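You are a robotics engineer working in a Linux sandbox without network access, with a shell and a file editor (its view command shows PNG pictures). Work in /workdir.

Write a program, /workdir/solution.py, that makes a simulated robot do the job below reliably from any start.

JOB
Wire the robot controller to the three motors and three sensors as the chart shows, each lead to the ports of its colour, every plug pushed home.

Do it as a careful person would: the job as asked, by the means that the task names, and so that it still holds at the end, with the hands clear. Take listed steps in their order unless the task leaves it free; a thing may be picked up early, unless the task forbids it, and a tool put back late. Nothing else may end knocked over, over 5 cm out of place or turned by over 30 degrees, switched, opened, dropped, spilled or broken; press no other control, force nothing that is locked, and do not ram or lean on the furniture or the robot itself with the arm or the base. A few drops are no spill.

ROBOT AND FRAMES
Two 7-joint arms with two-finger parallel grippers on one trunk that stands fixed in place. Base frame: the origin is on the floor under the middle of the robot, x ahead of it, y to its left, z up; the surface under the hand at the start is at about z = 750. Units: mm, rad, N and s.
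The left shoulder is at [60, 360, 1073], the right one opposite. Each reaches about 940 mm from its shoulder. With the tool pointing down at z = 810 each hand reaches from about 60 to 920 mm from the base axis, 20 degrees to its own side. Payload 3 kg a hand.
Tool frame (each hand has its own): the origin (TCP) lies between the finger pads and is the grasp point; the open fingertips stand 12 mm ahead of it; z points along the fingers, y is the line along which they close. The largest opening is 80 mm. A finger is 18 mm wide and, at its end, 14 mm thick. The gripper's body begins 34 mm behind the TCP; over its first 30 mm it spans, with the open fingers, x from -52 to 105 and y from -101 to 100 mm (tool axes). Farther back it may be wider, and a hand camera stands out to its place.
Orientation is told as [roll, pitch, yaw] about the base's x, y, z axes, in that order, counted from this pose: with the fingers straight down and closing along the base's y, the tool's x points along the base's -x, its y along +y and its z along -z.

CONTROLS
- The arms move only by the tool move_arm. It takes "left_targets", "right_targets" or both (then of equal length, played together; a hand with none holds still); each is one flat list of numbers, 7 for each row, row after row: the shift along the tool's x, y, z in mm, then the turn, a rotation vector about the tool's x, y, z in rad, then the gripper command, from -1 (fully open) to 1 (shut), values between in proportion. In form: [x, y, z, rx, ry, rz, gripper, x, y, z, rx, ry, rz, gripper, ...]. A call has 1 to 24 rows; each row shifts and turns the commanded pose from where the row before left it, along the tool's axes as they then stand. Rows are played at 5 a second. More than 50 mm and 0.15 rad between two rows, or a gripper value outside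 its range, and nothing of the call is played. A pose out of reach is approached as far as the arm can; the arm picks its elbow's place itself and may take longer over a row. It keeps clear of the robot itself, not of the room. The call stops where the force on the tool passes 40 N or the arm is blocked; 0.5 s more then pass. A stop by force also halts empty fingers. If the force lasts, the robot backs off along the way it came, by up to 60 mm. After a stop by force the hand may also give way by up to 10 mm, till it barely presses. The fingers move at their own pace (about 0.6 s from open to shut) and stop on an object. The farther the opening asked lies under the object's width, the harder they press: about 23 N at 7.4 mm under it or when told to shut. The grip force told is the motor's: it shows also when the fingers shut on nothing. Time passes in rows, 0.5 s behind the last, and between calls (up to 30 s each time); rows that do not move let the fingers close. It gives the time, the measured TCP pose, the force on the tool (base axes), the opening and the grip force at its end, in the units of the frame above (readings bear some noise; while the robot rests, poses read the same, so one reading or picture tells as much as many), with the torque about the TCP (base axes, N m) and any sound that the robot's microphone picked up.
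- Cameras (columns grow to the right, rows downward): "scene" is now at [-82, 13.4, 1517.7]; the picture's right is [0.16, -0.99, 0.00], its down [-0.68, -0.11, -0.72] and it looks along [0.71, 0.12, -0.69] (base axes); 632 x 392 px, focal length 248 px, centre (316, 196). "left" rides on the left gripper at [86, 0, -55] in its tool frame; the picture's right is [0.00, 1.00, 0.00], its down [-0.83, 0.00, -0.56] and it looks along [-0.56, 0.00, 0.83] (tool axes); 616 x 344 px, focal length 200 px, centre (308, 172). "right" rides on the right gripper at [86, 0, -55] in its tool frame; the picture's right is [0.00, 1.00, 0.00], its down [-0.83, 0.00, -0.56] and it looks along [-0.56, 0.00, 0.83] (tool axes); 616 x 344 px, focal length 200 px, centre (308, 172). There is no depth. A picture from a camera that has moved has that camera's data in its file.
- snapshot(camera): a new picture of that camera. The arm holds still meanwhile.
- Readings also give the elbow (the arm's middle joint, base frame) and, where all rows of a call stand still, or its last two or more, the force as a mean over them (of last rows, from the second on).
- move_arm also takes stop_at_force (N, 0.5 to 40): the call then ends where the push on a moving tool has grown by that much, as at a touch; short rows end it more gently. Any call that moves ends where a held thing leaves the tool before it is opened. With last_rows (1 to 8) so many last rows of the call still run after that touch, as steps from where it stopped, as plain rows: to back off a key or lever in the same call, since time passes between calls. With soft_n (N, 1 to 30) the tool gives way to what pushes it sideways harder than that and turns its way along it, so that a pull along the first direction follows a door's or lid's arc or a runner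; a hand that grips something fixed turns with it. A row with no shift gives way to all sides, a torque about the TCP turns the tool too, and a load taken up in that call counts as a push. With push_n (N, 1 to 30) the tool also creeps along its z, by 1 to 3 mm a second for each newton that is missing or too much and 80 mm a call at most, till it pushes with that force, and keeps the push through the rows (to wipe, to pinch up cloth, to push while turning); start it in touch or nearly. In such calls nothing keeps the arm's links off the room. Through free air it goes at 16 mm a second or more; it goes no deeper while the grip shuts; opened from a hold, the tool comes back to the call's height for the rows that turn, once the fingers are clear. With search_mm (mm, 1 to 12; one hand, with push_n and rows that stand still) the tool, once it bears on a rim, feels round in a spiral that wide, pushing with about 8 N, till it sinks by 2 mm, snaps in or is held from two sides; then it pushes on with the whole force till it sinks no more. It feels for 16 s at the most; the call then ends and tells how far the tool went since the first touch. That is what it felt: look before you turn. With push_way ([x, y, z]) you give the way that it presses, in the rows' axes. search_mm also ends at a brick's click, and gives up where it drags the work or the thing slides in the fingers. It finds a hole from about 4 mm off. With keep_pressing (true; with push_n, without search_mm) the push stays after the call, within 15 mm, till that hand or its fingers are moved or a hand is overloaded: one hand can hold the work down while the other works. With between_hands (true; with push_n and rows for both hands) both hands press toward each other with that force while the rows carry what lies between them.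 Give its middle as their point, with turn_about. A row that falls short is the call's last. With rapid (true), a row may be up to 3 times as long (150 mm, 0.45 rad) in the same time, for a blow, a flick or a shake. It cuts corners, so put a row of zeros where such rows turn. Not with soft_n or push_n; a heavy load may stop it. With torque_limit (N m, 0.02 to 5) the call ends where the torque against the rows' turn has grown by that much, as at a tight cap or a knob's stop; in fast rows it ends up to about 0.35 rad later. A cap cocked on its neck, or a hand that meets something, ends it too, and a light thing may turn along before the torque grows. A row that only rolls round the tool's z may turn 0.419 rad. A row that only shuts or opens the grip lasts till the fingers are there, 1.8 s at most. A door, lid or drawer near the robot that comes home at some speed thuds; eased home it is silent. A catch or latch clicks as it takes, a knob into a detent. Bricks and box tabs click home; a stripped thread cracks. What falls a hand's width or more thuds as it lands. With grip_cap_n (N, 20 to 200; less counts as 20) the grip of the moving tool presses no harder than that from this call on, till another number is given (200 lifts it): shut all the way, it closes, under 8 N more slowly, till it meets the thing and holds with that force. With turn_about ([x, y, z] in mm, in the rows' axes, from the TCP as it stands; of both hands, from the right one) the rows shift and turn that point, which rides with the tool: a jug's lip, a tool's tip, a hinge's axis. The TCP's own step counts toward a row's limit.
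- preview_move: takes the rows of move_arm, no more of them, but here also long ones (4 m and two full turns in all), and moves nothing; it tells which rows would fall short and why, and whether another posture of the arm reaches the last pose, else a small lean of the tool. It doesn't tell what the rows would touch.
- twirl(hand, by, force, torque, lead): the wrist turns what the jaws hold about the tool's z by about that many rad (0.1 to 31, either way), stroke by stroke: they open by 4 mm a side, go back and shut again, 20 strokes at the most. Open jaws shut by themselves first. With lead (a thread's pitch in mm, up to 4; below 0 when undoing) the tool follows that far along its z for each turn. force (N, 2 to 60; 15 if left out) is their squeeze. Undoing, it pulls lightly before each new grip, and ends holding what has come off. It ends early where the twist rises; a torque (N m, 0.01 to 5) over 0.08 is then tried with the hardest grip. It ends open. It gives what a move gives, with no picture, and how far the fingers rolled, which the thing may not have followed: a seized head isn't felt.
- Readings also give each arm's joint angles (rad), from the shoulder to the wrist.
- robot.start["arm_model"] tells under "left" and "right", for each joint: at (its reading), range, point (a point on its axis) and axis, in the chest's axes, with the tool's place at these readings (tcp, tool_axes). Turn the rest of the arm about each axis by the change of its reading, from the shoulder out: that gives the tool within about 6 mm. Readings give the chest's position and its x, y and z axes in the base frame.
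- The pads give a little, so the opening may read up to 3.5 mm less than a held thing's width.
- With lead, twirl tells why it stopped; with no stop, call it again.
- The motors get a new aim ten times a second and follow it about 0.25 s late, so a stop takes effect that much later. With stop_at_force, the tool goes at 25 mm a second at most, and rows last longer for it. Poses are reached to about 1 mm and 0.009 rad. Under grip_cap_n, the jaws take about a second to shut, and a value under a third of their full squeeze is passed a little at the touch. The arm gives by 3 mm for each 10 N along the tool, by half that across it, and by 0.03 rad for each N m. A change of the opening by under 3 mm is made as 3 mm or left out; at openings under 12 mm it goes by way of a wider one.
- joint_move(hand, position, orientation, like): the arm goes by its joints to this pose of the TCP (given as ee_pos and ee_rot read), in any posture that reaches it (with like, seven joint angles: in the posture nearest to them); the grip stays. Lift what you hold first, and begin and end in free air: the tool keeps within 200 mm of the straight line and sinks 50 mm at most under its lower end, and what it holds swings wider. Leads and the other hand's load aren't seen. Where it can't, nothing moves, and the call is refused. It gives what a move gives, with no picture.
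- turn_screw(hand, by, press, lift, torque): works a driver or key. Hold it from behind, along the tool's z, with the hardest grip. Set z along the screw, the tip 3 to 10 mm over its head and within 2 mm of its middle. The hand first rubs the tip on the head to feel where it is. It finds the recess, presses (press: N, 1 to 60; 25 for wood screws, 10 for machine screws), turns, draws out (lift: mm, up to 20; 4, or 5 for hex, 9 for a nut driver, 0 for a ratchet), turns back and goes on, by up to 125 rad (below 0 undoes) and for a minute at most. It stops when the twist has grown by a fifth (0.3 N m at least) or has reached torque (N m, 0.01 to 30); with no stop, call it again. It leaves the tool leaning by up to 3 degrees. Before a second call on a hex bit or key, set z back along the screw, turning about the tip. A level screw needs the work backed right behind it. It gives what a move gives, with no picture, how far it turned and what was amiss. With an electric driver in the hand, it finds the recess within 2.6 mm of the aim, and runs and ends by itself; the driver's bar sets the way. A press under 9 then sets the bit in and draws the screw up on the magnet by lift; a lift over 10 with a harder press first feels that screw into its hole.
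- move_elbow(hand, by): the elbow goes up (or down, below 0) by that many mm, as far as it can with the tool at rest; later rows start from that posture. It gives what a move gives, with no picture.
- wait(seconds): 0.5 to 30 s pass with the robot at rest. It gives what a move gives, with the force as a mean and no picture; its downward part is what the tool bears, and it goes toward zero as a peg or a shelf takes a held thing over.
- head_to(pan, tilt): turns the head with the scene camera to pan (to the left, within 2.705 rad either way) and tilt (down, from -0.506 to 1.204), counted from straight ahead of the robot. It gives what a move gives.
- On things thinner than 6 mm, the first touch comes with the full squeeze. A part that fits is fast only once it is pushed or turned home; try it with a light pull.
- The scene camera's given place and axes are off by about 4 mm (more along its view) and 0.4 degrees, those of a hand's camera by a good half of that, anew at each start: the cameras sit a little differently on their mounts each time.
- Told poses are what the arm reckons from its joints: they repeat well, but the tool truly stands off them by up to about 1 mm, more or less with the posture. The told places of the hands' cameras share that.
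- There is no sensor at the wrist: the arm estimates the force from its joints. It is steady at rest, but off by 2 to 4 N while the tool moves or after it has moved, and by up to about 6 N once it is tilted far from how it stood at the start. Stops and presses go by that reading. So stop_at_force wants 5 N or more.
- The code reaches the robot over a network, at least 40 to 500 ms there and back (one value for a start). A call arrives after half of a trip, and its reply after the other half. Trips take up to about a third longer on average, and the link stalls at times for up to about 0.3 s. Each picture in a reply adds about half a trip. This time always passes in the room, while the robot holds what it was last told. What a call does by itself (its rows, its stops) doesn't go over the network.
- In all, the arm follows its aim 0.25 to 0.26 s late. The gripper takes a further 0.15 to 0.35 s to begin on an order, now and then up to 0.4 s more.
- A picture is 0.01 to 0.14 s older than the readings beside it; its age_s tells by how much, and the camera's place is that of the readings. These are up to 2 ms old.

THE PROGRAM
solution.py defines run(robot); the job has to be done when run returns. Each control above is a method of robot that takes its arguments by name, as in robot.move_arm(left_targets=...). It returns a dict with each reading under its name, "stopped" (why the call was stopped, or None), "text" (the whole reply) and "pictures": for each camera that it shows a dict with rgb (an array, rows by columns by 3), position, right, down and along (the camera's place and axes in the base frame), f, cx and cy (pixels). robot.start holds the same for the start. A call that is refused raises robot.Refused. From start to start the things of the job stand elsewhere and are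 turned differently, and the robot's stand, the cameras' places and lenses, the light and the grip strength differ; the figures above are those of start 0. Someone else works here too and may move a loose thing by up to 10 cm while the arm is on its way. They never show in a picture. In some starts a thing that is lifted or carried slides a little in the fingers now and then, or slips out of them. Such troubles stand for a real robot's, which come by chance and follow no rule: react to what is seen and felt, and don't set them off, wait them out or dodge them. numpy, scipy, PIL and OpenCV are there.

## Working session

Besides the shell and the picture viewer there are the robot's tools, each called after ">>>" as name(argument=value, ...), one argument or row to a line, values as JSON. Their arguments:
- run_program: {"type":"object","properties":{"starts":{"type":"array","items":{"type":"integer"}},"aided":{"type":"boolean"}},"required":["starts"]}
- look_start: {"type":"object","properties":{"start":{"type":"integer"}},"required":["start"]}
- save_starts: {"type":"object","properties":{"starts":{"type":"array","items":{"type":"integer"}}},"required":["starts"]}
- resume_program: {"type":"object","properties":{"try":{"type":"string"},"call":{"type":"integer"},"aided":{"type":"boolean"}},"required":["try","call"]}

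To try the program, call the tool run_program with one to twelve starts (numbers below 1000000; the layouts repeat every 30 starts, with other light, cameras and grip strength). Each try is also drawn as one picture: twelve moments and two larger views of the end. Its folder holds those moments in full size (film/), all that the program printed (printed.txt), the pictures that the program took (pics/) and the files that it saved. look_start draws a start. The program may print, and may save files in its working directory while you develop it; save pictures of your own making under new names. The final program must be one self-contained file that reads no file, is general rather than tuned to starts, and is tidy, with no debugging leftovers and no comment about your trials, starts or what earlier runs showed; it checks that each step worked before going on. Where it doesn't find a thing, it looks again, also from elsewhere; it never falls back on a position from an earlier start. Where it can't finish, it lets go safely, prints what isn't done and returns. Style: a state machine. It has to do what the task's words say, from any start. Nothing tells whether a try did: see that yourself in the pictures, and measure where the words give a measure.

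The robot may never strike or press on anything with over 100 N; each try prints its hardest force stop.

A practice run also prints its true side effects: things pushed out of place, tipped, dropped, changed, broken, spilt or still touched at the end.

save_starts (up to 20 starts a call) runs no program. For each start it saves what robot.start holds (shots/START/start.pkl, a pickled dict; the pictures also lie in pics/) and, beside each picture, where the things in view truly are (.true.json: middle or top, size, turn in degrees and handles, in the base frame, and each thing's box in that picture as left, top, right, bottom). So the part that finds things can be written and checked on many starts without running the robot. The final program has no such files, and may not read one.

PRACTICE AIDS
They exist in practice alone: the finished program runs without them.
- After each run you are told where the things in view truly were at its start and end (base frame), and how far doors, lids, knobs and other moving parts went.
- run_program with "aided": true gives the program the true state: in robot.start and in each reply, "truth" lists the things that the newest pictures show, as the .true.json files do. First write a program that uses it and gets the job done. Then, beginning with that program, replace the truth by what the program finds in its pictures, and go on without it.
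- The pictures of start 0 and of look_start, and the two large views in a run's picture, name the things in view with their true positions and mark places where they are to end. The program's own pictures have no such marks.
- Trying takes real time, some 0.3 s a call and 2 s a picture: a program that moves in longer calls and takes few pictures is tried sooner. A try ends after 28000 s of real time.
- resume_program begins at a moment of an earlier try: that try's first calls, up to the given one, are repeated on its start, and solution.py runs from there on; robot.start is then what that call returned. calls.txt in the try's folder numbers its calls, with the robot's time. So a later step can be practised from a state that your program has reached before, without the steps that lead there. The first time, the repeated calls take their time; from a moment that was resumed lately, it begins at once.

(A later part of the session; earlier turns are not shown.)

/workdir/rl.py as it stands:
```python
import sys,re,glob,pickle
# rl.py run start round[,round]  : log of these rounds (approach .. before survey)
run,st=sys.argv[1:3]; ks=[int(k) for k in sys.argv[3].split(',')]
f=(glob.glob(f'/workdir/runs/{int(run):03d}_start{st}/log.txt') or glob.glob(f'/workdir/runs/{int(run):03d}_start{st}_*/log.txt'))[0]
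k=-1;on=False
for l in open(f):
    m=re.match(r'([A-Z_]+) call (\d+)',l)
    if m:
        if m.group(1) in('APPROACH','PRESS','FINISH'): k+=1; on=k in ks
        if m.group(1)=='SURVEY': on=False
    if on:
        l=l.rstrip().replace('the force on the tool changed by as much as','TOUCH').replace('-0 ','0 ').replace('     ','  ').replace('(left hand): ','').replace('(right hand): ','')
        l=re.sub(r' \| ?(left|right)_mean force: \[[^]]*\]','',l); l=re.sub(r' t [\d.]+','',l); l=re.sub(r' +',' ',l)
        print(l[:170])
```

>>> run_program(
  starts=[107,111,114,139,103,110,112,90,92,95,96,98],
  aided=true,
)

```text
start 107: the program ran to its end; ended at 2379 s after 1190 calls; force stops 0; side effects: none; picture: runs/028_start107/film.png
truly, at the start (base frame, mm): red motor lead middle [562.0, 300.0, 753.0]; red motor plug middle [673.0, 363.0, 757.0], turned -70.0 degrees; red motor plug middle [687.0, 322.0, 757.0], turned -70.0 degrees; yellow motor lead middle [590.0, 154.0, 753.0]; yellow motor plug middle [697.0, 222.0, 757.0], turned -68.0 degrees; yellow motor plug middle [714.0, 181.0, 757.0], turned -68.0 degrees; blue motor lead middle [571.0, 107.0, 757.0]; blue motor plug middle [693.0, 107.0, 757.0], turned -98.0 degrees; blue motor plug middle [687.0, 64.0, 757.0], turned -97.0 degrees; red sensor lead middle [483.0, 76.0, 754.0]; red sensor plug middle [601.0, 123.0, 758.0], turned -78.0 degrees; red sensor plug middle [611.0, 80.0, 757.0], turned -77.0 degrees; yellow sensor lead middle [487.0, -132.0, 753.0]; yellow sensor plug middle [612.0, -109.0, 757.0], turned -89.0 degrees; yellow sensor plug middle [613.0, -153.0, 757.0], turned -90.0 degrees; blue sensor lead middle [530.0, -219.0, 753.0]
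truly, at the end (base frame, mm): red motor lead middle [625.0, 267.0, 777.0]; red motor plug middle [730.0, 396.0, 795.0], turned -90.0 degrees; red motor plug middle [730.0, 141.0, 795.0], turned -90.0 degrees; yellow motor lead middle [618.0, 213.0, 774.0]; yellow motor plug middle [730.0, 321.0, 795.0], turned -90.0 degrees; yellow motor plug middle [730.0, 107.0, 795.0], turned -90.0 degrees; blue motor lead middle [618.0, 144.0, 773.0]; blue motor plug middle [730.0, 245.0, 795.0], turned -90.0 degrees; blue motor plug middle [730.0, 72.0, 795.0], turned -90.0 degrees; red sensor lead middle [637.0, -49.0, 779.0]; red sensor plug middle [730.0, 39.0, 794.0], turned -90.0 degrees; red sensor plug middle [730.0, -208.0, 795.0], turned -94.0 degrees; yellow sensor lead middle [610.0, -63.0, 774.0]; yellow sensor plug middle [730.0, 5.0, 795.0], turned -90.0 degrees; yellow sensor plug middle [730.0, -134.0, 795.0], turned -90.0 degrees; blue sensor lead middle [625.0, -155.0, 777.0]
0:C:bsD> 1:C:bsC> 2:C:ysD> 3:C:ysC> 4:MV:rsD~> 5:rsD~ gra/ 6:rsD+ 7:rsC+ 8:C:rmD> 9:C:rmC> 10:C:ymD> 11:C:ymC> 12:bmD^+ 13:bmC~ gra/ 14:bmC~ gra car put/ 15:bmC~ gra car put/ 16:PRESS:rsD rel 17:bmC+ 18:ymC+ 19:ymD gra car ins put/ 20:ymD~+ 21:ysC+ 22:ysD+ 23:rmC+ 24:rmD+ 25:bsC+ (unwind) 26:bsD+ [rsC1.8] 27:PRESS:rsC rel [] fin

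start 111: the program ran to its end; ended at 1643 s after 779 calls; force stops 0; side effects: none; picture: runs/028_start111/film.png
truly, at the start (base frame, mm): red motor lead middle [594.0, 269.0, 753.0]; red motor plug middle [721.0, 271.0, 757.0], turned -99.0 degrees; red motor plug middle [714.0, 228.0, 757.0], turned -99.0 degrees; yellow motor lead middle [590.0, 162.0, 753.0]; yellow motor plug middle [716.0, 176.0, 757.0], turned -94.0 degrees; yellow motor plug middle [713.0, 132.0, 757.0], turned -94.0 degrees; blue motor lead middle [595.0, 7.0, 753.0]; blue motor plug middle [721.0, -1.0, 757.0], turned -104.0 degrees; blue motor plug middle [711.0, -44.0, 757.0], turned -104.0 degrees; red sensor lead middle [560.0, -208.0, 753.0]; red sensor plug middle [659.0, -128.0, 757.0], turned -61.0 degrees; red sensor plug middle [681.0, -166.0, 757.0], turned -61.0 degrees; yellow sensor lead middle [604.0, -317.0, 755.0]; yellow sensor plug middle [724.0, -276.0, 757.0], turned -82.0 degrees; yellow sensor plug middle [730.0, -320.0, 757.0], turned -82.0 degrees; blue sensor lead middle [513.0, -423.0, 753.0]
truly, at the end (base frame, mm): red motor lead middle [675.0, 118.0, 776.0]; red motor plug middle [780.0, 245.0, 795.0], turned -90.0 degrees; red motor plug middle [780.0, -9.0, 795.0], turned -91.0 degrees; yellow motor lead middle [668.0, 65.0, 774.0]; yellow motor plug middle [780.0, 170.0, 795.0], turned -90.0 degrees; yellow motor plug middle [780.0, -43.0, 795.0], turned -91.0 degrees; blue motor lead middle [663.0, 10.0, 773.0]; blue motor plug middle [780.0, 95.0, 795.0], turned -90.0 degrees; blue motor plug middle [780.0, -77.0, 795.0], turned -91.0 degrees; red sensor lead middle [674.0, -236.0, 774.0]; red sensor plug middle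 [780.0, -112.0, 795.0], turned -89.0 degrees; red sensor plug middle [780.0, -359.0, 795.0], turned -90.0 degrees; yellow sensor lead middle [660.0, -214.0, 773.0]; yellow sensor plug middle [780.0, -145.0, 795.0], turned -90.0 degrees; yellow sensor plug middle [780.0, -284.0, 795.0], turned -90.0 degrees; blue sensor lead middle [674.0, -306.0, 778.0]
0:C:bsD> 1:C:bsC~> 2:C:ysD> 3:C:ysC> (unwind) 4:rsD+ 5:rsC+ 6:bmD+ 7:bmC+ 8:ymC+ 9:ymD+ 10:ysC+ 11:ysD+ (unwind) 12:rmC+ 13:MV:rmD> 14:rmD+ 15:bsC+ 16:bsD+ [ymC1.4] 17:PRESS:ymC rel [] fin

start 114: the program ran to its end; ended at 1853 s after 903 calls; force stops 0; side effects: none; picture: runs/028_start114/film.png
truly, at the start (base frame, mm): red motor lead middle [466.0, 295.0, 753.0]; red motor plug middle [581.0, 350.0, 757.0], turned -75.0 degrees; red motor plug middle [593.0, 307.0, 757.0], turned -75.0 degrees; yellow motor lead middle [505.0, 208.0, 753.0]; yellow motor plug middle [628.0, 243.0, 757.0], turned -78.0 degrees; yellow motor plug middle [630.0, 208.0, 757.0], turned -79.0 degrees; blue motor lead middle [526.0, 129.0, 753.0]; blue motor plug middle [652.0, 144.0, 757.0], turned -88.0 degrees; blue motor plug middle [649.0, 101.0, 757.0], turned -94.0 degrees; red sensor lead middle [446.0, -126.0, 753.0]; red sensor plug middle [534.0, -33.0, 757.0], turned -53.0 degrees; red sensor plug middle [560.0, -68.0, 757.0], turned -53.0 degrees; yellow sensor lead middle [509.0, -100.0, 759.0]; yellow sensor plug middle [633.0, -74.0, 757.0], turned -90.0 degrees; yellow sensor plug middle [633.0, -118.0, 757.0], turned -90.0 degrees; blue sensor lead middle [497.0, -310.0, 753.0]
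truly, at the end (base frame, mm): red motor lead middle [575.0, 218.0, 776.0]; red motor plug middle [680.0, 346.0, 795.0], turned -90.0 degrees; red motor plug middle [680.0, 91.0, 795.0], turned -90.0 degrees; yellow motor lead middle [568.0, 164.0, 774.0]; yellow motor plug middle [680.0, 271.0, 795.0], turned -90.0 degrees; yellow motor plug middle [680.0, 57.0, 795.0], turned -90.0 degrees; blue motor lead middle [563.0, 107.0, 771.0]; blue motor plug middle [680.0, 195.0, 794.0], turned -89.0 degrees; blue motor plug middle [680.0, 23.0, 795.0], turned -90.0 degrees; red sensor lead middle [574.0, -136.0, 774.0]; red sensor plug middle [680.0, -11.0, 795.0], turned -90.0 degrees; red sensor plug middle [680.0, -259.0, 795.0], turned -90.0 degrees; yellow sensor lead middle [560.0, -114.0, 777.0]; yellow sensor plug middle [680.0, -45.0, 795.0], turned -90.0 degrees; yellow sensor plug middle [680.0, -184.0, 795.0], turned -90.0 degrees; blue sensor lead middle [575.0, -206.0, 777.0]
0:C:bsD> 1:C:bsC> 2:C:ysD> 3:C:ysC> 4:rsD+ 5:rsC+ (unwind) 6:C:rmD> 7:C:rmC> 8:C:ymD> 9:C:ymC> 10:bmC+ 11:bmD+ 12:ymC gra car ins put/ 13:ymC+ 14:ymD+ 15:ysC+ (unwind) 16:ysD~+ 17:rmC+ 18:rmD+ 19:bsC+ 20:bsD+ [] fin

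start 139: the program ran to its end; ended at 1575 s after 864 calls; force stops 0; side effects: none; picture: runs/028_start139/film.png
truly, at the start (base frame, mm): red motor lead middle [558.0, 255.0, 753.0]; red motor plug middle [675.0, 207.0, 757.0], turned -122.0 degrees; red motor plug middle [652.0, 170.0, 757.0], turned -122.0 degrees; yellow motor lead middle [610.0, 37.0, 753.0]; yellow motor plug middle [717.0, 105.0, 757.0], turned -68.0 degrees; yellow motor plug middle [734.0, 64.0, 757.0], turned -68.0 degrees; blue motor lead middle [582.0, -76.0, 753.0]; blue motor plug middle [696.0, -22.0, 757.0], turned -74.0 degrees; blue motor plug middle [708.0, -64.0, 757.0], turned -74.0 degrees; red sensor lead middle [542.0, -213.0, 754.0]; red sensor plug middle [652.0, -148.0, 757.0], turned -68.0 degrees; red sensor plug middle [665.0, -186.0, 757.0], turned -66.0 degrees; yellow sensor lead middle [491.0, -241.0, 755.0]; yellow sensor plug middle [620.0, -247.0, 758.0], turned -100.0 degrees; yellow sensor plug middle [608.0, -284.0, 757.0], turned -100.0 degrees; blue sensor lead middle [543.0, -448.0, 753.0]
truly, at the end (base frame, mm): red motor lead middle [675.0, 118.0, 776.0]; red motor plug middle [780.0, 246.0, 795.0], turned -90.0 degrees; red motor plug middle [780.0, -9.0, 795.0], turned -90.0 degrees; yellow motor lead middle [668.0, 64.0, 774.0]; yellow motor plug middle [780.0, 171.0, 795.0], turned -90.0 degrees; yellow motor plug middle [780.0, -43.0, 795.0], turned -91.0 degrees; blue motor lead middle [664.0, 10.0, 772.0]; blue motor plug middle [780.0, 96.0, 795.0], turned -90.0 degrees; blue motor plug middle [780.0, -77.0, 795.0], turned -90.0 degrees; red sensor lead middle [674.0, -235.0, 774.0]; red sensor plug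 middle [780.0, -111.0, 795.0], turned -90.0 degrees; red sensor plug middle [780.0, -359.0, 795.0], turned -90.0 degrees; yellow sensor lead middle [661.0, -211.0, 771.0]; yellow sensor plug middle [780.0, -145.0, 795.0], turned -90.0 degrees; blue sensor lead middle [675.0, -305.0, 775.0]; blue sensor plug middle [780.0, -179.0, 795.0], turned -90.0 degrees
0:C:rmD> 1:C:rmC> 2:C:ymD> 3:C:ymC> 4:bmD+ 5:bmC+ 6:C:bsD> 7:C:bsC> 8:C:ysD> 9:C:ysC~> 10:rsD~+ 11:rsC+ 12:ymC+ (unwind) 13:ymD+ 14:ysC+ 15:ysD+ 16:rmC+ 17:rmD+ 18:bsC+ 19:bsD+ [] fin

start 103: the program ran to its end; ended at 1818 s after 852 calls; force stops 0; side effects: none; picture: runs/028_start103/film.png
truly, at the start (base frame, mm): red motor lead middle [470.0, 406.0, 753.0]; red motor plug middle [593.0, 438.0, 757.0], turned -85.0 degrees; red motor plug middle [596.0, 394.0, 757.0], turned -85.0 degrees; yellow motor lead middle [499.0, 219.0, 753.0]; yellow motor plug middle [606.0, 287.0, 757.0], turned -67.0 degrees; yellow motor plug middle [623.0, 247.0, 757.0], turned -67.0 degrees; blue motor lead middle [433.0, 183.0, 755.0]; blue motor plug middle [558.0, 173.0, 758.0], turned -105.0 degrees; blue motor plug middle [549.0, 130.0, 757.0], turned -106.0 degrees; red sensor lead middle [492.0, 100.0, 753.0]; red sensor plug middle [610.0, 57.0, 757.0], turned -121.0 degrees; red sensor plug middle [591.0, 18.0, 757.0], turned -120.0 degrees; yellow sensor lead middle [515.0, -153.0, 754.0]; yellow sensor plug middle [604.0, -68.0, 757.0], turned -63.0 degrees; yellow sensor plug middle [645.0, -115.0, 757.0], turned -66.0 degrees; blue sensor lead middle [431.0, -211.0, 753.0]
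truly, at the end (base frame, mm): red motor lead middle [575.0, 318.0, 777.0]; red motor plug middle [680.0, 446.0, 795.0], turned -90.0 degrees; red motor plug middle [680.0, 191.0, 795.0], turned -90.0 degrees; yellow motor lead middle [569.0, 264.0, 775.0]; yellow motor plug middle [680.0, 371.0, 795.0], turned -90.0 degrees; yellow motor plug middle [680.0, 157.0, 795.0], turned -90.0 degrees; blue motor lead middle [564.0, 210.0, 773.0]; blue motor plug middle [680.0, 295.0, 795.0], turned -90.0 degrees; blue motor plug middle [680.0, 123.0, 795.0], turned -90.0 degrees; red sensor lead middle [574.0, -35.0, 773.0]; red sensor plug middle [680.0, 89.0, 795.0], turned -90.0 degrees; red sensor plug middle [680.0, -159.0, 795.0], turned -90.0 degrees; yellow sensor lead middle [560.0, -13.0, 772.0]; yellow sensor plug middle [680.0, 55.0, 795.0], turned -90.0 degrees; yellow sensor plug middle [680.0, -84.0, 795.0], turned -90.0 degrees; blue sensor lead middle [575.0, -105.0, 775.0]
0:C:rmD> 1:C:rmC> 2:C:ymD> 3:C:ymC> 4:bmD+ 5:bmC+ 6:C:bsD~> (unwind) 7:C:bsC~> 8:C:ysD> 9:C:ysC> 10:rsD+ 11:rsC+ 12:ymC+ 13:ymD+ (unwind) 14:ysC+ 15:ysD+ 16:rmC+ 17:rmD+ 18:bsC+ 19:bsD+ [] fin

start 110: the program ran to its end; ended at 2331 s after 975 calls; force stops 0; side effects: none; picture: runs/028_start110/film.png
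truly, at the start (base frame, mm): red motor lead middle [520.0, 279.0, 754.0]; red motor plug middle [623.0, 357.0, 757.0], turned -62.0 degrees; red motor plug middle [638.0, 315.0, 757.0], turned -63.0 degrees; yellow motor lead middle [534.0, 207.0, 754.0]; yellow motor plug middle [659.0, 225.0, 757.0], turned -89.0 degrees; yellow motor plug middle [658.0, 182.0, 757.0], turned -93.0 degrees; blue motor lead middle [619.0, 145.0, 753.0]; blue motor plug middle [746.0, 139.0, 757.0], turned -103.0 degrees; blue motor plug middle [736.0, 96.0, 757.0], turned -103.0 degrees; red sensor lead middle [559.0, 50.0, 753.0]; red sensor plug middle [674.0, -6.0, 757.0], turned -126.0 degrees; red sensor plug middle [648.0, -42.0, 757.0], turned -126.0 degrees; yellow sensor lead middle [512.0, -63.0, 753.0]; yellow sensor plug middle [636.0, -95.0, 757.0], turned -114.0 degrees; yellow sensor plug middle [617.0, -135.0, 757.0], turned -114.0 degrees; blue sensor lead middle [515.0, -179.0, 753.0]
truly, at the end (base frame, mm): red motor lead middle [676.0, 267.0, 775.0]; red motor plug middle [780.0, 396.0, 795.0], turned -90.0 degrees; red motor plug middle [780.0, 141.0, 795.0], turned -90.0 degrees; yellow motor lead middle [668.0, 214.0, 775.0]; yellow motor plug middle [780.0, 107.0, 795.0], turned -90.0 degrees; blue motor lead middle [664.0, 158.0, 772.0]; blue motor plug middle [780.0, 245.0, 795.0], turned -89.0 degrees; blue motor plug middle [780.0, 72.0, 794.0], turned -90.0 degrees; red sensor lead middle [674.0, -86.0, 774.0]; red sensor plug middle [781.0, 39.0, 795.0], turned -90.0 degrees; red sensor plug middle [780.0, -209.0, 795.0], turned -90.0 degrees; yellow sensor lead middle [660.0, -63.0, 772.0]; yellow sensor plug middle [780.0, 5.0, 795.0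], turned -90.0 degrees; yellow sensor plug middle [780.0, -134.0, 795.0], turned -90.0 degrees; blue sensor lead middle [675.0, -155.0, 775.0]; blue sensor plug middle [780.0, -29.0, 795.0], turned -90.0 degrees
0:C:rmD> 1:C:rmC> 2:C:ymD> 3:C:ymC~> 4:bmD+ 5:bmC+ 6:C:bsD> 7:C:bsC> 8:C:ysD> 9:C:ysC> 10:rsD gra car ins put/ 11:rsD~ gra/ 12:rsD~+ 13:rsC+ 14:ymC+ 15:ymD+ 16:ysC+ 17:ysD+ 18:rmC+ 19:rmD+ 20:bsC+ 21:bsD+ [bmC1.0] 22:PRESS:bmC rel [bmC0.9] fin

start 112: the program ran to its end; ended at 1668 s after 870 calls; force stops 0; side effects: none; picture: runs/028_start112/film.png
truly, at the start (base frame, mm): red motor lead middle [583.0, 302.0, 753.0]; red motor plug middle [703.0, 343.0, 757.0], turned -81.0 degrees; red motor plug middle [710.0, 300.0, 757.0], turned -81.0 degrees; yellow motor lead middle [507.0, 224.0, 753.0]; yellow motor plug middle [630.0, 252.0, 757.0], turned -87.0 degrees; yellow motor plug middle [632.0, 208.0, 757.0], turned -87.0 degrees; blue motor lead middle [588.0, 95.0, 753.0]; blue motor plug middle [697.0, 158.0, 757.0], turned -70.0 degrees; blue motor plug middle [713.0, 117.0, 757.0], turned -70.0 degrees; red sensor lead middle [630.0, -39.0, 754.0]; red sensor plug middle [746.0, 11.0, 757.0], turned -74.0 degrees; red sensor plug middle [757.0, -27.0, 757.0], turned -76.0 degrees; yellow sensor lead middle [567.0, -34.0, 756.0]; yellow sensor plug middle [684.0, -81.0, 758.0], turned -117.0 degrees; yellow sensor plug middle [667.0, -113.0, 758.0], turned -118.0 degrees; blue sensor lead middle [534.0, -317.0, 753.0]
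truly, at the end (base frame, mm): red motor lead middle [675.0, 268.0, 776.0]; red motor plug middle [780.0, 396.0, 795.0], turned -90.0 degrees; red motor plug middle [780.0, 141.0, 795.0], turned -90.0 degrees; yellow motor lead middle [668.0, 214.0, 774.0]; yellow motor plug middle [780.0, 321.0, 795.0], turned -90.0 degrees; yellow motor plug middle [780.0, 107.0, 795.0], turned -91.0 degrees; blue motor lead middle [664.0, 160.0, 773.0]; blue motor plug middle [780.0, 246.0, 795.0], turned -90.0 degrees; blue motor plug middle [780.0, 73.0, 795.0], turned -90.0 degrees; red sensor lead middle [674.0, -82.0, 774.0]; red sensor plug middle [780.0, 39.0, 795.0], turned -90.0 degrees; yellow sensor lead middle [688.0, -50.0, 786.0]; yellow sensor plug middle [780.0, -134.0, 795.0], turned 82.0 degrees; yellow sensor plug middle [780.0, 5.0, 795.0], turned -90.0 degrees; blue sensor lead middle [674.0, -154.0, 779.0]; blue sensor plug middle [780.0, -29.0, 795.0], turned -90.0 degrees
0:C:bsD> 1:C:bsC> 2:C:ysD> 3:C:ysC> 4:rsD~+ 5:rsC+ 6:C:rmD> 7:C:rmC> 8:C:ymD> (unwind) 9:C:ymC> 10:bmD+ 11:bmC+ 12:ymC+ 13:ymD+ 14:ysC+ 15:ysD+ 16:rmC+ 17:rmD+ 18:bsC+ (unwind) 19:bsD+ [] fin

start 90: the program ran to its end; ended at 1502 s after 816 calls; force stops 0; side effects: none; picture: runs/028_start90/film.png
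truly, at the start (base frame, mm): red motor lead middle [607.0, 486.0, 753.0]; red motor plug middle [732.0, 463.0, 757.0], turned -111.0 degrees; red motor plug middle [717.0, 422.0, 757.0], turned -111.0 degrees; yellow motor lead middle [563.0, 355.0, 753.0]; yellow motor plug middle [685.0, 322.0, 757.0], turned -115.0 degrees; yellow motor plug middle [667.0, 282.0, 757.0], turned -115.0 degrees; blue motor lead middle [557.0, 213.0, 753.0]; blue motor plug middle [680.0, 180.0, 757.0], turned -115.0 degrees; blue motor plug middle [661.0, 140.0, 757.0], turned -115.0 degrees; red sensor lead middle [618.0, 26.0, 753.0]; red sensor plug middle [731.0, 85.0, 757.0], turned -73.0 degrees; red sensor plug middle [744.0, 43.0, 757.0], turned -73.0 degrees; yellow sensor lead middle [577.0, -117.0, 756.0]; yellow sensor plug middle [688.0, -56.0, 758.0], turned -66.0 degrees; yellow sensor plug middle [701.0, -93.0, 758.0], turned -70.0 degrees; blue sensor lead middle [579.0, -112.0, 754.0]
truly, at the end (base frame, mm): red motor lead middle [675.0, 318.0, 777.0]; red motor plug middle [780.0, 445.0, 795.0], turned -89.0 degrees; red motor plug middle [780.0, 191.0, 795.0], turned -90.0 degrees; yellow motor lead middle [668.0, 264.0, 775.0]; yellow motor plug middle [780.0, 371.0, 795.0], turned -89.0 degrees; yellow motor plug middle [780.0, 157.0, 795.0], turned -91.0 degrees; blue motor lead middle [664.0, 210.0, 773.0]; blue motor plug middle [780.0, 295.0, 795.0], turned -90.0 degrees; blue motor plug middle [780.0, 123.0, 795.0], turned -91.0 degrees; red sensor lead middle [674.0, -34.0, 773.0]; red sensor plug middle [780.0, 89.0, 795.0], turned -90.0 degrees; red sensor plug middle [780.0, -159.0, 795.0], turned -91.0 degrees; yellow sensor lead middle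 [677.0, -18.0, 772.0]; yellow sensor plug middle [780.0, 55.0, 795.0], turned -90.0 degrees; yellow sensor plug middle [780.0, -84.0, 795.0], turned -90.0 degrees; blue sensor lead middle [678.0, -100.0, 776.0]
0:C:bsD> 1:C:bsC> 2:C:ysD> 3:C:ysC> 4:rsD+ 5:rsC+ 6:C:ymD> 7:C:ymC> 8:bmD+ 9:bmC+ 10:ymC+ (unwind) 11:ymD+ 12:ysC+ 13:MV:ysD> 14:ysD+ 15:rmC+ 16:rmD+ 17:bsC+ 18:bsD+ [] fin

start 92: the program ran to its end; ended at 2193 s after 1130 calls; force stops 0; side effects: none; picture: runs/028_start92/film.png
truly, at the start (base frame, mm): red motor lead middle [525.0, 314.0, 754.0]; red motor plug middle [654.0, 339.0, 757.0], turned -92.0 degrees; red motor plug middle [646.0, 292.0, 758.0], turned -86.0 degrees; yellow motor lead middle [558.0, 252.0, 754.0]; yellow motor plug middle [682.0, 234.0, 757.0], turned -108.0 degrees; yellow motor plug middle [671.0, 191.0, 757.0], turned -110.0 degrees; blue motor lead middle [571.0, 5.0, 757.0]; blue motor plug middle [670.0, 87.0, 757.0], turned -57.0 degrees; blue motor plug middle [686.0, 51.0, 759.0], turned -57.0 degrees; red sensor lead middle [529.0, -55.0, 755.0]; red sensor plug middle [643.0, 8.0, 758.0], turned -70.0 degrees; red sensor plug middle [657.0, -48.0, 758.0], turned -76.0 degrees; yellow sensor lead middle [621.0, -37.0, 754.0]; yellow sensor plug middle [748.0, -46.0, 757.0], turned -106.0 degrees; yellow sensor plug middle [737.0, -88.0, 757.0], turned -105.0 degrees; blue sensor lead middle [564.0, -279.0, 753.0]
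truly, at the end (base frame, mm): red motor lead middle [676.0, 267.0, 774.0]; red motor plug middle [780.0, 396.0, 795.0], turned -90.0 degrees; red motor plug middle [780.0, 141.0, 795.0], turned -90.0 degrees; yellow motor lead middle [668.0, 215.0, 774.0]; yellow motor plug middle [780.0, 320.0, 795.0], turned -90.0 degrees; yellow motor plug middle [780.0, 107.0, 795.0], turned -91.0 degrees; blue motor lead middle [676.0, 133.0, 772.0]; blue motor plug middle [780.0, 245.0, 795.0], turned -90.0 degrees; blue motor plug middle [780.0, 73.0, 795.0], turned -90.0 degrees; red sensor lead middle [674.0, -85.0, 773.0]; red sensor plug middle [780.0, 39.0, 795.0], turned -90.0 degrees; red sensor plug middle [780.0, -209.0, 795.0], turned -90.0 degrees; yellow sensor lead middle [662.0, -52.0, 773.0]; yellow sensor plug middle [780.0, 5.0, 795.0], turned -90.0 degrees; yellow sensor plug middle [780.0, -134.0, 795.0], turned -90.0 degrees; blue sensor lead middle [675.0, -156.0, 776.0]
0:C:rmD> 1:C:rmC> 2:C:ymD> 3:C:ymC> 4:bmD+ 5:bmC+ 6:C:bsD> 7:C:bsC> 8:C:ysD> 9:C:ysD> 10:C:ysC~> 11:C:ysD> 12:C:ysC> 13:rsD~> (unwind) 14:C:ysC> 15:rsD+ 16:rsC+ 17:ymC+ 18:ymD+ 19:ysC+ 20:ysD+ 21:rmC+ 22:rmD+ 23:bsC+ 24:bsD+ [rmC2.0] 25:PRESS:rmC rel [bmC1.2] 26:PRESS:bmC rel [] fin

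start 95: the program ran to its end; ended at 1987 s after 1045 calls; force stops 0; side effects: none; picture: runs/028_start95/film.png
truly, at the start (base frame, mm): red motor lead middle [609.0, 519.0, 753.0]; red motor plug middle [729.0, 479.0, 757.0], turned -119.0 degrees; red motor plug middle [708.0, 440.0, 757.0], turned -119.0 degrees; yellow motor lead middle [543.0, 282.0, 753.0]; yellow motor plug middle [669.0, 298.0, 757.0], turned -93.0 degrees; yellow motor plug middle [667.0, 254.0, 757.0], turned -93.0 degrees; blue motor lead middle [536.0, 135.0, 753.0]; blue motor plug middle [656.0, 175.0, 757.0], turned -82.0 degrees; blue motor plug middle [663.0, 132.0, 757.0], turned -82.0 degrees; red sensor lead middle [591.0, 60.0, 753.0]; red sensor plug middle [720.0, 65.0, 757.0], turned -96.0 degrees; red sensor plug middle [711.0, 22.0, 757.0], turned -92.0 degrees; yellow sensor lead middle [511.0, -2.0, 754.0]; yellow sensor plug middle [618.0, 63.0, 758.0], turned -74.0 degrees; yellow sensor plug middle [645.0, -5.0, 757.0], turned -84.0 degrees; blue sensor lead middle [545.0, -115.0, 753.0]
truly, at the end (base frame, mm): red motor lead middle [698.0, 317.0, 778.0]; red motor plug middle [780.0, 191.0, 795.0], turned -91.0 degrees; red motor plug middle [780.0, 446.0, 795.0], turned -90.0 degrees; yellow motor lead middle [668.0, 264.0, 774.0]; yellow motor plug middle [780.0, 371.0, 794.0], turned -90.0 degrees; yellow motor plug middle [780.0, 157.0, 795.0], turned -90.0 degrees; blue motor lead middle [665.0, 202.0, 770.0]; blue motor plug middle [780.0, 296.0, 794.0], turned -90.0 degrees; blue motor plug middle [780.0, 123.0, 795.0], turned -91.0 degrees; red sensor lead middle [674.0, -35.0, 773.0]; red sensor plug middle [780.0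, 89.0, 795.0], turned -90.0 degrees; red sensor plug middle [780.0, -159.0, 795.0], turned -90.0 degrees; yellow sensor lead middle [661.0, -13.0, 773.0]; yellow sensor plug middle [780.0, 55.0, 795.0], turned -90.0 degrees; yellow sensor plug middle [780.0, -84.0, 795.0], turned -90.0 degrees; blue sensor lead middle [675.0, -106.0, 775.0]
0:C:ymD> 1:C:ymC> 2:bmD+ 3:bmC+ 4:C:bsD> 5:C:bsC> 6:C:ysD> 7:C:ysC~> 8:rsD+ 9:rsC+ 10:ymC+ 11:ymD+ 12:ysC+ 13:ysD+ 14:rmC gra car ins put/ 15:rmC~ gra car ins put/ 16:rmD+ 17:rmC~ gra (pop) car ins rel 18:MV:rmD^ gra/ 19:MV:rmD^> 20:rmD~+ 21:bsC+ 22:bsD+ [ymD2.9] 23:PRESS:ymD rel [] fin

start 96: the program ran to its end; ended at 1508 s after 783 calls; force stops 0; side effects: none; picture: runs/028_start96/film.png
truly, at the start (base frame, mm): red motor lead middle [524.0, 319.0, 753.0]; red motor plug middle [646.0, 283.0, 757.0], turned -116.0 degrees; red motor plug middle [626.0, 244.0, 757.0], turned -116.0 degrees; yellow motor lead middle [470.0, 56.0, 755.0]; yellow motor plug middle [578.0, 117.0, 757.0], turned -75.0 degrees; yellow motor plug middle [600.0, 73.0, 757.0], turned -76.0 degrees; blue motor lead middle [470.0, 17.0, 754.0]; blue motor plug middle [596.0, 3.0, 757.0], turned -106.0 degrees; blue motor plug middle [584.0, -38.0, 757.0], turned -104.0 degrees; red sensor lead middle [425.0, -138.0, 753.0]; red sensor plug middle [550.0, -116.0, 757.0], turned -90.0 degrees; red sensor plug middle [551.0, -160.0, 757.0], turned -92.0 degrees; yellow sensor lead middle [436.0, -183.0, 755.0]; yellow sensor plug middle [561.0, -217.0, 757.0], turned -112.0 degrees; yellow sensor plug middle [540.0, -252.0, 757.0], turned -114.0 degrees; blue sensor lead middle [459.0, -392.0, 753.0]
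truly, at the end (base frame, mm): red motor lead middle [575.0, 118.0, 777.0]; red motor plug middle [680.0, 245.0, 795.0], turned -90.0 degrees; red motor plug middle [680.0, -9.0, 795.0], turned -90.0 degrees; yellow motor lead middle [568.0, 63.0, 774.0]; yellow motor plug middle [680.0, 170.0, 795.0], turned -90.0 degrees; yellow motor plug middle [680.0, -43.0, 795.0], turned -90.0 degrees; blue motor lead middle [564.0, 11.0, 773.0]; blue motor plug middle [680.0, 96.0, 795.0], turned -90.0 degrees; blue motor plug middle [680.0, -77.0, 795.0], turned -90.0 degrees; red sensor lead middle [574.0, -236.0, 774.0]; red sensor plug middle [680.0, -112.0, 795.0], turned -89.0 degrees; red sensor plug middle [680.0, -359.0, 795.0], turned -90.0 degrees; yellow sensor lead middle [560.0, -213.0, 773.0]; yellow sensor plug middle [680.0, -145.0, 795.0], turned -90.0 degrees; yellow sensor plug middle [680.0, -284.0, 795.0], turned -90.0 degrees; blue sensor lead middle [575.0, -305.0, 776.0]
0:C:bsD> 1:C:bsC> 2:C:ysD> 3:C:ysC> 4:rsD+ 5:rsC+ 6:C:ymD> 7:C:ymC> 8:bmD+ 9:bmC+ 10:ymC+ 11:ymD+ 12:ysC+ 13:ysD+ 14:rmC+ 15:rmD+ 16:bsC+ 17:bsD+ [] fin

start 98: the program ran to its end; ended at 1512 s after 789 calls; force stops 1, the hardest at 40 N; side effects: none; picture: runs/028_start98/film.png
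truly, at the start (base frame, mm): red motor lead middle [554.0, 300.0, 755.0]; red motor plug middle [669.0, 353.0, 757.0], turned -70.0 degrees; red motor plug middle [677.0, 321.0, 757.0], turned -72.0 degrees; yellow motor lead middle [522.0, 246.0, 753.0]; yellow motor plug middle [647.0, 238.0, 757.0], turned -102.0 degrees; yellow motor plug middle [642.0, 203.0, 757.0], turned -100.0 degrees; blue motor lead middle [497.0, 41.0, 753.0]; blue motor plug middle [619.0, 61.0, 757.0], turned -87.0 degrees; blue motor plug middle [624.0, 34.0, 757.0], turned -86.0 degrees; red sensor lead middle [575.0, -36.0, 753.0]; red sensor plug middle [697.0, -71.0, 757.0], turned -114.0 degrees; red sensor plug middle [678.0, -111.0, 757.0], turned -115.0 degrees; yellow sensor lead middle [468.0, -128.0, 753.0]; yellow sensor plug middle [595.0, -135.0, 757.0], turned -103.0 degrees; yellow sensor plug middle [585.0, -178.0, 757.0], turned -103.0 degrees; blue sensor lead middle [488.0, -303.0, 753.0]
truly, at the end (base frame, mm): red motor lead middle [625.0, 218.0, 776.0]; red motor plug middle [730.0, 346.0, 795.0], turned -89.0 degrees; red motor plug middle [730.0, 91.0, 795.0], turned -90.0 degrees; yellow motor lead middle [618.0, 163.0, 774.0]; yellow motor plug middle [730.0, 271.0, 795.0], turned -89.0 degrees; yellow motor plug middle [730.0, 57.0, 795.0], turned -91.0 degrees; blue motor lead middle [613.0, 109.0, 772.0]; blue motor plug middle [730.0, 196.0, 795.0], turned -90.0 degrees; blue motor plug middle [730.0, 23.0, 794.0], turned -90.0 degrees; red sensor lead middle [624.0, -135.0, 774.0]; red sensor plug middle [730.0, -11.0, 795.0], turned -90.0 degrees; red sensor plug middle [730.0, -259.0, 795.0], turned -90.0 degrees; yellow sensor lead middle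 [610.0, -113.0, 773.0]; yellow sensor plug middle [730.0, -45.0, 795.0], turned -90.0 degrees; yellow sensor plug middle [730.0, -184.0, 795.0], turned -90.0 degrees; blue sensor lead middle [625.0, -205.0, 776.0]
0:C:ymD> 1:C:ymC> 2:bmD~+ 3:bmC+ 4:C:bsD> 5:C:bsC> 6:C:ysD> 7:C:ysC> 8:rsD+ 9:rsC+ 10:ymC+ 11:ymD+ 12:ysC~+ 13:ysD+ 14:rmC~+ 15:rmD+ 16:bsC+ 17:bsD+ [bmC2.1] 18:PRESS:bmC rel [] fin
```

```bash
cd /workdir; ls runs | tail -12 | tr '\n' ' '; diff -r src old/src_028 && echo same; python rl.py 28 107 19 | cut -c1-165; echo ------; python rl.py 28 114 12 | cut -c1-165; echo -----; python rl.py 28 110 10 | cut -c1-165
```

```text
028_start103 028_start107 028_start110 028_start111 028_start112 028_start114 028_start139 028_start90 028_start92 028_start95 028_start96 028_start98 same
APPROACH call 826 ymD 0.06 l (612.4,308.1,765.4|r0 p-18 y59) open 30.0 back 3 land 3 side 0 skew 0 ret 0
 r 7r -> (452.0,-480.8,1028.8|r0 p0 y0) F [ 0.2 -2.3 0.5] w 79.9 q [ 0.8 -0.7 -1. -0.6 0.2]
 l 12r -> (612.5,309.3,819.4|r0 p-18 y59) F [2. 0.5 1.5] w 40.3 q [-0. 0.4 0.1 -0.8 1.8]
 pic 308
 fit yellow motor (614.4,311.1,756.6|r-1 p1 y59) score 0.87 moved [ 0.7 -0.1 -0.2]
GRASP call 829
 l 1r -> (612.6,308.6,815.6|r0 p-18 y59) F [0.2 3.4 2.2] w 30.4 q [-0. 0.4 0.1 -0.8 1.8]
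 l 6r 8 -> (613.0,308.9,787.4|r0 p-18 y59) F [2.1 1.1 2.1] w 30.4 q [ 0. 0.5 0.1 -0.8 1.9]
 l 12r 8 -> (612.4,308.7,766.1|r0 p-18 y59) F [3. 2.9 1.5] w 30.4 q [ 0. 0.6 0. -0.9 1.9]
 l 2r -> (612.3,308.8,766.0|r0 p-18 y59) F [2.1 2.9 1.2] w 17.2 q [ 0. 0.6 0. -0.9 1.9]
CARRY call 833
 l 21r 14 -> (697.1,318.9,803.7|r0 p-18 y-0) F [1.4 2.6 0.5] w 16.8 q [-0.3 0.7 0.3 -0.8 0.7]
INSERT call 834
 pic 309
 fit yellow motor (700.1,318.9,786.5|r-1 p-18 y0) score 0.63 moved [-0.2 -0.4 -8.9]
 sight nose [-22.4 -0.8 -0.3] deg [ -0.6 -18. 0.3] port [746.6 319.3 794.5] held (2.8,-0.4,-17.4|r-1 p-18 y0)
PUT_BACK call 835
 l 12r 14 -> (612.0,308.2,829.9|r0 p-18 y59) F [ 1.9 2.7 -0.3] w 16.8 q [ 0. 0.4 0.1 -0.8 1.8]
 l 22r 8 -> (612.9,308.2,779.6|r0 p-18 y59) F [0.3 3.5 4.2] w 16.8 q [ 0. 0.5 0.1 -0.9 1.9] stopped in row 20 TOUCH
LET_GO call 837
 l 2r -> (612.0,307.9,779.3|r0 p-18 y59) F [2. 1.1 2.8] w 25.7 q [ 0. 0.5 0.1 -0.9 1.9]
 l 23r 6 -> (621.9,308.7,879.3|r0 p-18 y59) F [ 1.2 0.8 -0.1] w 25.7 q [-0. 0.3 0.2 -0.6 1.7]
------
APPROACH call 531 ymC 0.32 l (620.2,222.2,765.4|r0 p-18 y14) open 23.0 back 3 land 3 side 0 skew 0 ret 0
 r 8r -> (450.2,-480.9,1029.1|r0 p-1 y0) F [-0.2 -1. 0.3] w 79.8 q [-0.2 -0.4 -0.1 -0. -0.3]
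 l 11r -> (618.8,221.4,821.1|r0 p-18 y14) F [0.9 0.7 0.5] w 40.0 q [ 0.2 0.5 -0. -0.7 1.1]
 pic 199
 fit yellow motor (623.8,223.3,757.6|r0 p2 y14) score 0.66 moved [0.8 0.2 0.1]
GRASP call 534
 l 1r -> (621.0,223.0,815.5|r0 p-18 y14) F [ 1. -1.8 0.3] w 23.0 q [ 0.2 0.5 -0. -0.7 1.1]
 l 6r 8 -> (621.2,221.8,788.1|r0 p-18 y14) F [-0.6 -0.5 3.2] w 23.0 q [ 0.3 0.6 -0.1 -0.7 1.2]
 l 12r 8 -> (620.4,223.5,765.7|r0 p-18 y14) F [-1.5 -1.4 3.2] w 22.9 q [ 0.3 0.6 -0.1 -0.7 1.2]
 l 2r -> (620.3,223.7,765.0|r0 p-18 y14) F [-1.2 -0.4 2.7] w 17.3 q [ 0.3 0.6 -0.2 -0.7 1.2]
CARRY call 538
 l 19r 14 -> (647.2,56.5,802.2|r0 p-18 y0) F [ 0.2 -1.7 2.8] w 17.1 q [ 0.4 0.7 0.1 -0.7 1. ]
INSERT call 539
 pic 200
 fit yellow motor (651.1,55.9,792.5|r0 p-18 y0) score 0.73 moved [ 0.4 -0.1 -2.1]
 sight nose [-19.6 -0.9 5.4] deg [ 0.2 -17.5 0.1] port [694.8 57.4 794.9] held (3.7,-0.1,-9.6|r0 p-17 y0)
PUT_BACK call 540
 l 12r 14 -> (618.9,222.6,830.0|r0 p-18 y14) F [ 0.6 -2.6 0.7] w 17.0 q [ 0.2 0.4 -0. -0.6 1.1]
 l 22r 8 -> (618.6,222.5,771.3|r0 p-18 y14) F [3. 0. 4.7] w 17.0 q [ 0.3 0.6 -0.1 -0.8 1.2] stopped in row 22 TOUCH
LET_GO call 542
 l 2r -> (618.5,222.6,771.0|r0 p-18 y14) F [0.9 0. 4.5] w 25.9 q [ 0.3 0.6 -0.1 -0.8 1.2]
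 l 24r 6 -> (626.3,223.1,817.7|r0 p-18 y14) F [ 1. -0.5 -0.2] w 25.9 q [ 0.2 0.5 -0. -0.7 1.1] stopped in row 13 TOUCH
 l 15r 6 -> (631.4,223.0,880.4|r0 p-18 y14) F [-1.4 -1.8 0.4] w 25.9 q [ 0.1 0.3 0.1 -0.5 0.9]
-----
APPROACH call 435 rsD 0.00 r (643.0,-40.1,765.5|r0 p-18 y-36) open 27.0 back 3 land 3 side 0 skew 0 ret 0
 l 8r -> (449.2,481.1,1029.1|r0 p-1 y-0) F [ 0.1 -2.5 -0.8] w 80.0 q [ 0.2 -0.4 -0.5 -0.2 -0.1]
 r 15r -> (642.8,-41.3,816.1|r-1 p-18 y-36) F [ 0.4 0.8 -0.5] w 37.4 q [ 0.5 0.7 0. -0.5 1.6]
 r 14r -> (451.3,-481.1,1027.8|r0 p0 y0) F [ 1. 1.3 -1.1] w 37.4 q [ 0. -0.4 -0.3 -0.1 -0.2]
 r 15r -> (642.2,-38.3,820.5|r0 p-18 y-36) F [ 0.9 0.3 -0.4] w 37.4 q [ 0.5 0.7 0. -0.5 1.6]
 pic 158
 fit red sensor (645.9,-41.4,758.4|r4 p2 y-36) score 0.61 moved [ 0.1 0.7 -0.2]
GRASP call 440
 r 1r -> (642.9,-40.5,816.4|r0 p-18 y-36) F [ 0.6 1.9 -0.4] w 27.4 q [ 0.5 0.7 0. -0.5 1.6]
 r 6r 8 -> (643.4,-38.5,787.5|r0 p-18 y-36) F [0.6 1.9 0.3] w 27.4 q [ 0.5 0.7 -0. -0.5 1.6]
 r 11r 8 -> (644.3,-40.4,765.6|r0 p-18 y-37) F [0.8 1. 0. ] w 27.4 q [ 0.5 0.8 -0. -0.6 1.7]
 r 2r -> (644.4,-40.5,765.6|r0 p-18 y-37) F [0.2 0.3 0.1] w 13.7 q [ 0.5 0.8 -0. -0.6 1.7]
CARRY call 444
 r 22r 14 -> (750.3,-208.8,804.5|r0 p-18 y0) F [1.4 0.8 1.5] w 13.5 q [ 0. 0.8 0.2 -0.5 0.6]
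INSERT call 445
 pic 159
 fit red sensor (752.9,-209.6,791.2|r0 p-14 y-0) score 0.53 moved [ 1.2 0.2 -5.3]
 sight nose [-18.5 0.4 2.2] deg [ -0.2 -14.4 -0.1] port [ 796.5 -209.1 795.2] held (2.9,0.1,-13.4|r0 p-14 y-0)
PUT_BACK call 446
 r 13r 14 -> (643.3,-40.5,830.4|r0 p-18 y-36) F [ 1.1 0.2 -0.8] w 13.5 q [ 0.5 0.6 -0. -0.5 1.6]
 r 22r 8 -> (643.8,-40.0,774.7|r0 p-18 y-36) F [1.7 0.6 2.4] w 13.5 q [ 0.6 0.8 -0. -0.5 1.6] stopped in row 21 TOUCH
LET_GO call 448
 r 2r -> (643.2,-40.0,774.2|r0 p-18 y-36) F [0.3 2. 0.2] w 23.6 q [ 0.6 0.8 -0. -0.5 1.6]
 r 27r 6 -> (673.2,-41.0,879.8|r0 p-18 y-36) F [ 0.6 0.7 -1.3] w 23.6 q [ 0.5 0.6 0. -0.4 1.5]
```

```bash
cd /workdir; python rl.py 28 95 14,15 | cut -c1-165; grep -n -B5 -A2 "passed its limit" runs/028_start98/log.txt | cut -c1-220; python rv.py 28:107:4-7,12-17,19,20 28:95:14-21 -c 4 -z 0.85
```

```text
APPROACH call 626 rmC 0.00 l (703.8,442.3,765.5|r0 p-18 y-28) open 30.0 back 3 land 3 side 0 skew 0 ret 0
 l 9r -> (703.5,442.1,819.7|r0 p-18 y-28) F [-1.8 1. -0.1] w 39.8 q [-0.5 0.6 0.3 0.1 -0.8]
 pic 238
 fit red motor (706.4,441.1,757.9|r0 p1 y-28) score 0.86 moved [-0.2 0.2 0.1]
GRASP call 628
 l 1r -> (703.5,443.0,815.9|r0 p-18 y-28) F [-2. 2.4 -0.4] w 29.8 q [-0.5 0.6 0.3 0.1 -0.8]
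 l 6r 8 -> (704.0,442.4,787.8|r0 p-18 y-28) F [-2.3 1.3 0.2] w 29.8 q [-0.4 0.7 0.3 0.1 -0.8]
 l 12r 8 -> (704.0,443.0,764.8|r0 p-18 y-28) F [-1.5 1.6 -0.5] w 29.8 q [-0.4 0.8 0.3 0.1 -0.8]
 l 2r -> (703.9,443.0,764.9|r0 p-18 y-28) F [-1.5 1.7 -0.1] w 17.3 q [-0.4 0.8 0.3 0.1 -0.8]
CARRY call 632
 l 24r 14 -> (750.5,186.3,802.6|r0 p-18 y1) F [-3.2 2.3 -0.2] w 17.2 q [ 0.4 0.8 -0.2 0. 0.3]
INSERT call 633
 pic 239
 fit red motor (753.2,186.5,792.0|r1 p-20 y-0) score 0.73 moved [ 0.1 0.1 -3.2]
 sight nose [-16.9 4.5 5.7] deg [ 0.5 -19.6 -0.3] port [794.7 181.9 794.8] held (3.2,0.1,-10.6|r1 p-19 y-1)
PUT_BACK call 634
 l 17r 14 -> (704.3,442.2,830.3|r0 p-18 y-28) F [-2.5 1.8 -1.5] w 17.2 q [-0.5 0.6 0.3 0.1 -0.8]
 l 22r 8 -> (704.4,443.0,783.7|r0 p-18 y-28) F [-1.1 3.7 1.4] w 17.2 q [-0.4 0.7 0.3 0.1 -0.8] stopped in row 19 TOUCH
LET_GO call 636
 l 2r -> (704.2,443.2,783.1|r0 p-18 y-28) F [-2.1 3.6 -0.5] w 26.2 q [-0.4 0.7 0.3 0.1 -0.8]
 l 25r 6 -> (732.8,442.6,880.8|r0 p-18 y-28) F [-1.3 1.1 -2.2] w 26.2 q [-0.4 0.6 0.3 0.1 -0.7]
APPROACH call 668 rmC 1.35 l (718.9,438.2,765.6|r0 p-18 y-0) open 23.0 back 6 land 36 side 1 skew 0 ret 59
 r 8r -> (448.5,-478.9,1029.6|r0 p0 y-0) F [1.1 0. 0.4] w 79.9 q [-0.4 -0.4 0.1 0.1 -0.3]
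 l 10r -> (718.5,437.6,821.8|r0 p-18 y-1) F [-0.6 1.2 -0.8] w 40.0 q [-0.1 0.6 0. 0.2 -0.3]
 pic 254
 fit red motor (724.8,438.3,758.0|r1 p1 y-2) score 0.25 moved [-0.1 0.2 0.2]
GRASP call 671
 l 3r -> (689.1,439.5,814.1|r0 p-3 y-2) F [-3.6 2.1 -0.1] w 23.0 q [-0.1 0.6 -0.1 0.1 -0.2]
 l 6r 8 -> (689.0,438.9,785.7|r0 p-3 y-2) F [-2.4 0.2 -0.3] w 23.0 q [-0.1 0.7 -0.1 0.1 -0.2]
 l 12r 8 -> (688.8,439.0,763.8|r0 p-3 y-2) F [-2.6 0.9 -2.9] w 23.0 q [-0.1 0.7 -0.1 0.1 -0.2]
 l 2r -> (688.9,439.0,763.9|r0 p-2 y-2) F [-3.8 -0.2 -2.4] w 26.0 q [-0.1 0.7 -0.1 0.1 -0.2]
 l 11r 10 -> (718.3,439.0,766.3|r0 p-18 y-2) F [-2.9 1.1 -1.6] w 26.0 q [-0.1 0.8 0. 0.2 -0.3]
 pic 255
 fit red motor (723.6,438.3,758.4|r0 p-2 y-2) score 0.54 moved [-1.3 -0. 0.5]
 l 1r 10 -> (718.6,438.0,764.9|r-1 p-18 y-2) F [-2.9 1.8 -1.7] w 26.0 q [-0.2 0.8 0. 0.2 -0.3]
 l 2r -> (718.5,438.4,765.1|r-1 p-18 y-2) F [-2.8 2.2 -1.6] w 17.7 q [-0.2 0.8 0. 0.2 -0.3]
CARRY call 679
 l 28r 14 -> (747.2,186.2,802.1|r-1 p-18 y0) F [-1. 0.3 -1.8] w 17.7 q [ 0.4 0.8 -0.2 0.1 0.2]
INSERT call 681
 pic 256
 fit red motor (755.6,186.3,794.8|r0 p-4 y0) score 0.46 moved [ 3.7 -0. 0.3]
PUT_BACK call 682
 l 16r 14 -> (718.2,437.6,830.4|r0 p-18 y-1) F [-3.3 1.2 -1.3] w 17.7 q [-0.1 0.6 0. 0.1 -0.3]
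 l 22r 8 -> (717.9,438.8,766.2|r0 p-18 y-1) F [ 0. 0.5 -1.4] w 17.7 q [-0.1 0.8 0. 0.2 -0.3]
LET_GO call 684
 l 2r -> (717.9,438.9,766.2|r0 p-18 y-1) F [ 0. 0.5 -1.2] w 25.7 q [-0.1 0.8 0. 0.2 -0.3]
 l 28r 6 -> (745.2,438.6,880.2|r0 p-18 y-1) F [-3.4 -0.1 -1.3] w 25.7 q [-0.1 0.6 -0. 0.1 -0.2]
173-GRASP call 110 t 216.1 
174-     l 3r  -> (584.8,59.5,813.8|r0 p-3 y3) F [ 0.5 -1.6  1.5] w 15.9 t 217.7 q [ 0.4  0.6  0.1 -0.2  0.7]   
175-     l 6r 8 -> (585.5,59.9,785.8|r-0 p-3 y3) F [ 0.1 -2.1  0.5] w 15.9 t 219.5 q [ 0.4  0.6  0.1 -0.2  0.7]   
176-     l 12r 8 -> (585.1,59.4,764.5|r0 p-3 y3) F [-0.1 -2.1  2.1] w 15.9 t 222.6 q [ 0.4  0.7  0.1 -0.2  0.7]   
177-     l 2r  -> (585.3,59.9,764.1|r0 p-3 y3) F [-0.2 -1.4  1.8] w 25.9 t 224.0 q [ 0.4  0.7  0.1 -0.2  0.7]   
178:     l 11r 10 -> (611.8,61.1,764.3|r-0 p-10 y3) F [0.2 0.5 2.6] w 25.9 t 226.9 q [ 0.5  0.7  0.  -0.3  0.8]  stopped in row 11 (left hand): the force on the tool passed its limit at 40 
179-     pic 42
180-     fit blue motor (618.9,61.6,758.1|r0 p1 y1) score 0.90 moved [ 0.9  0.4 -0.4]
```

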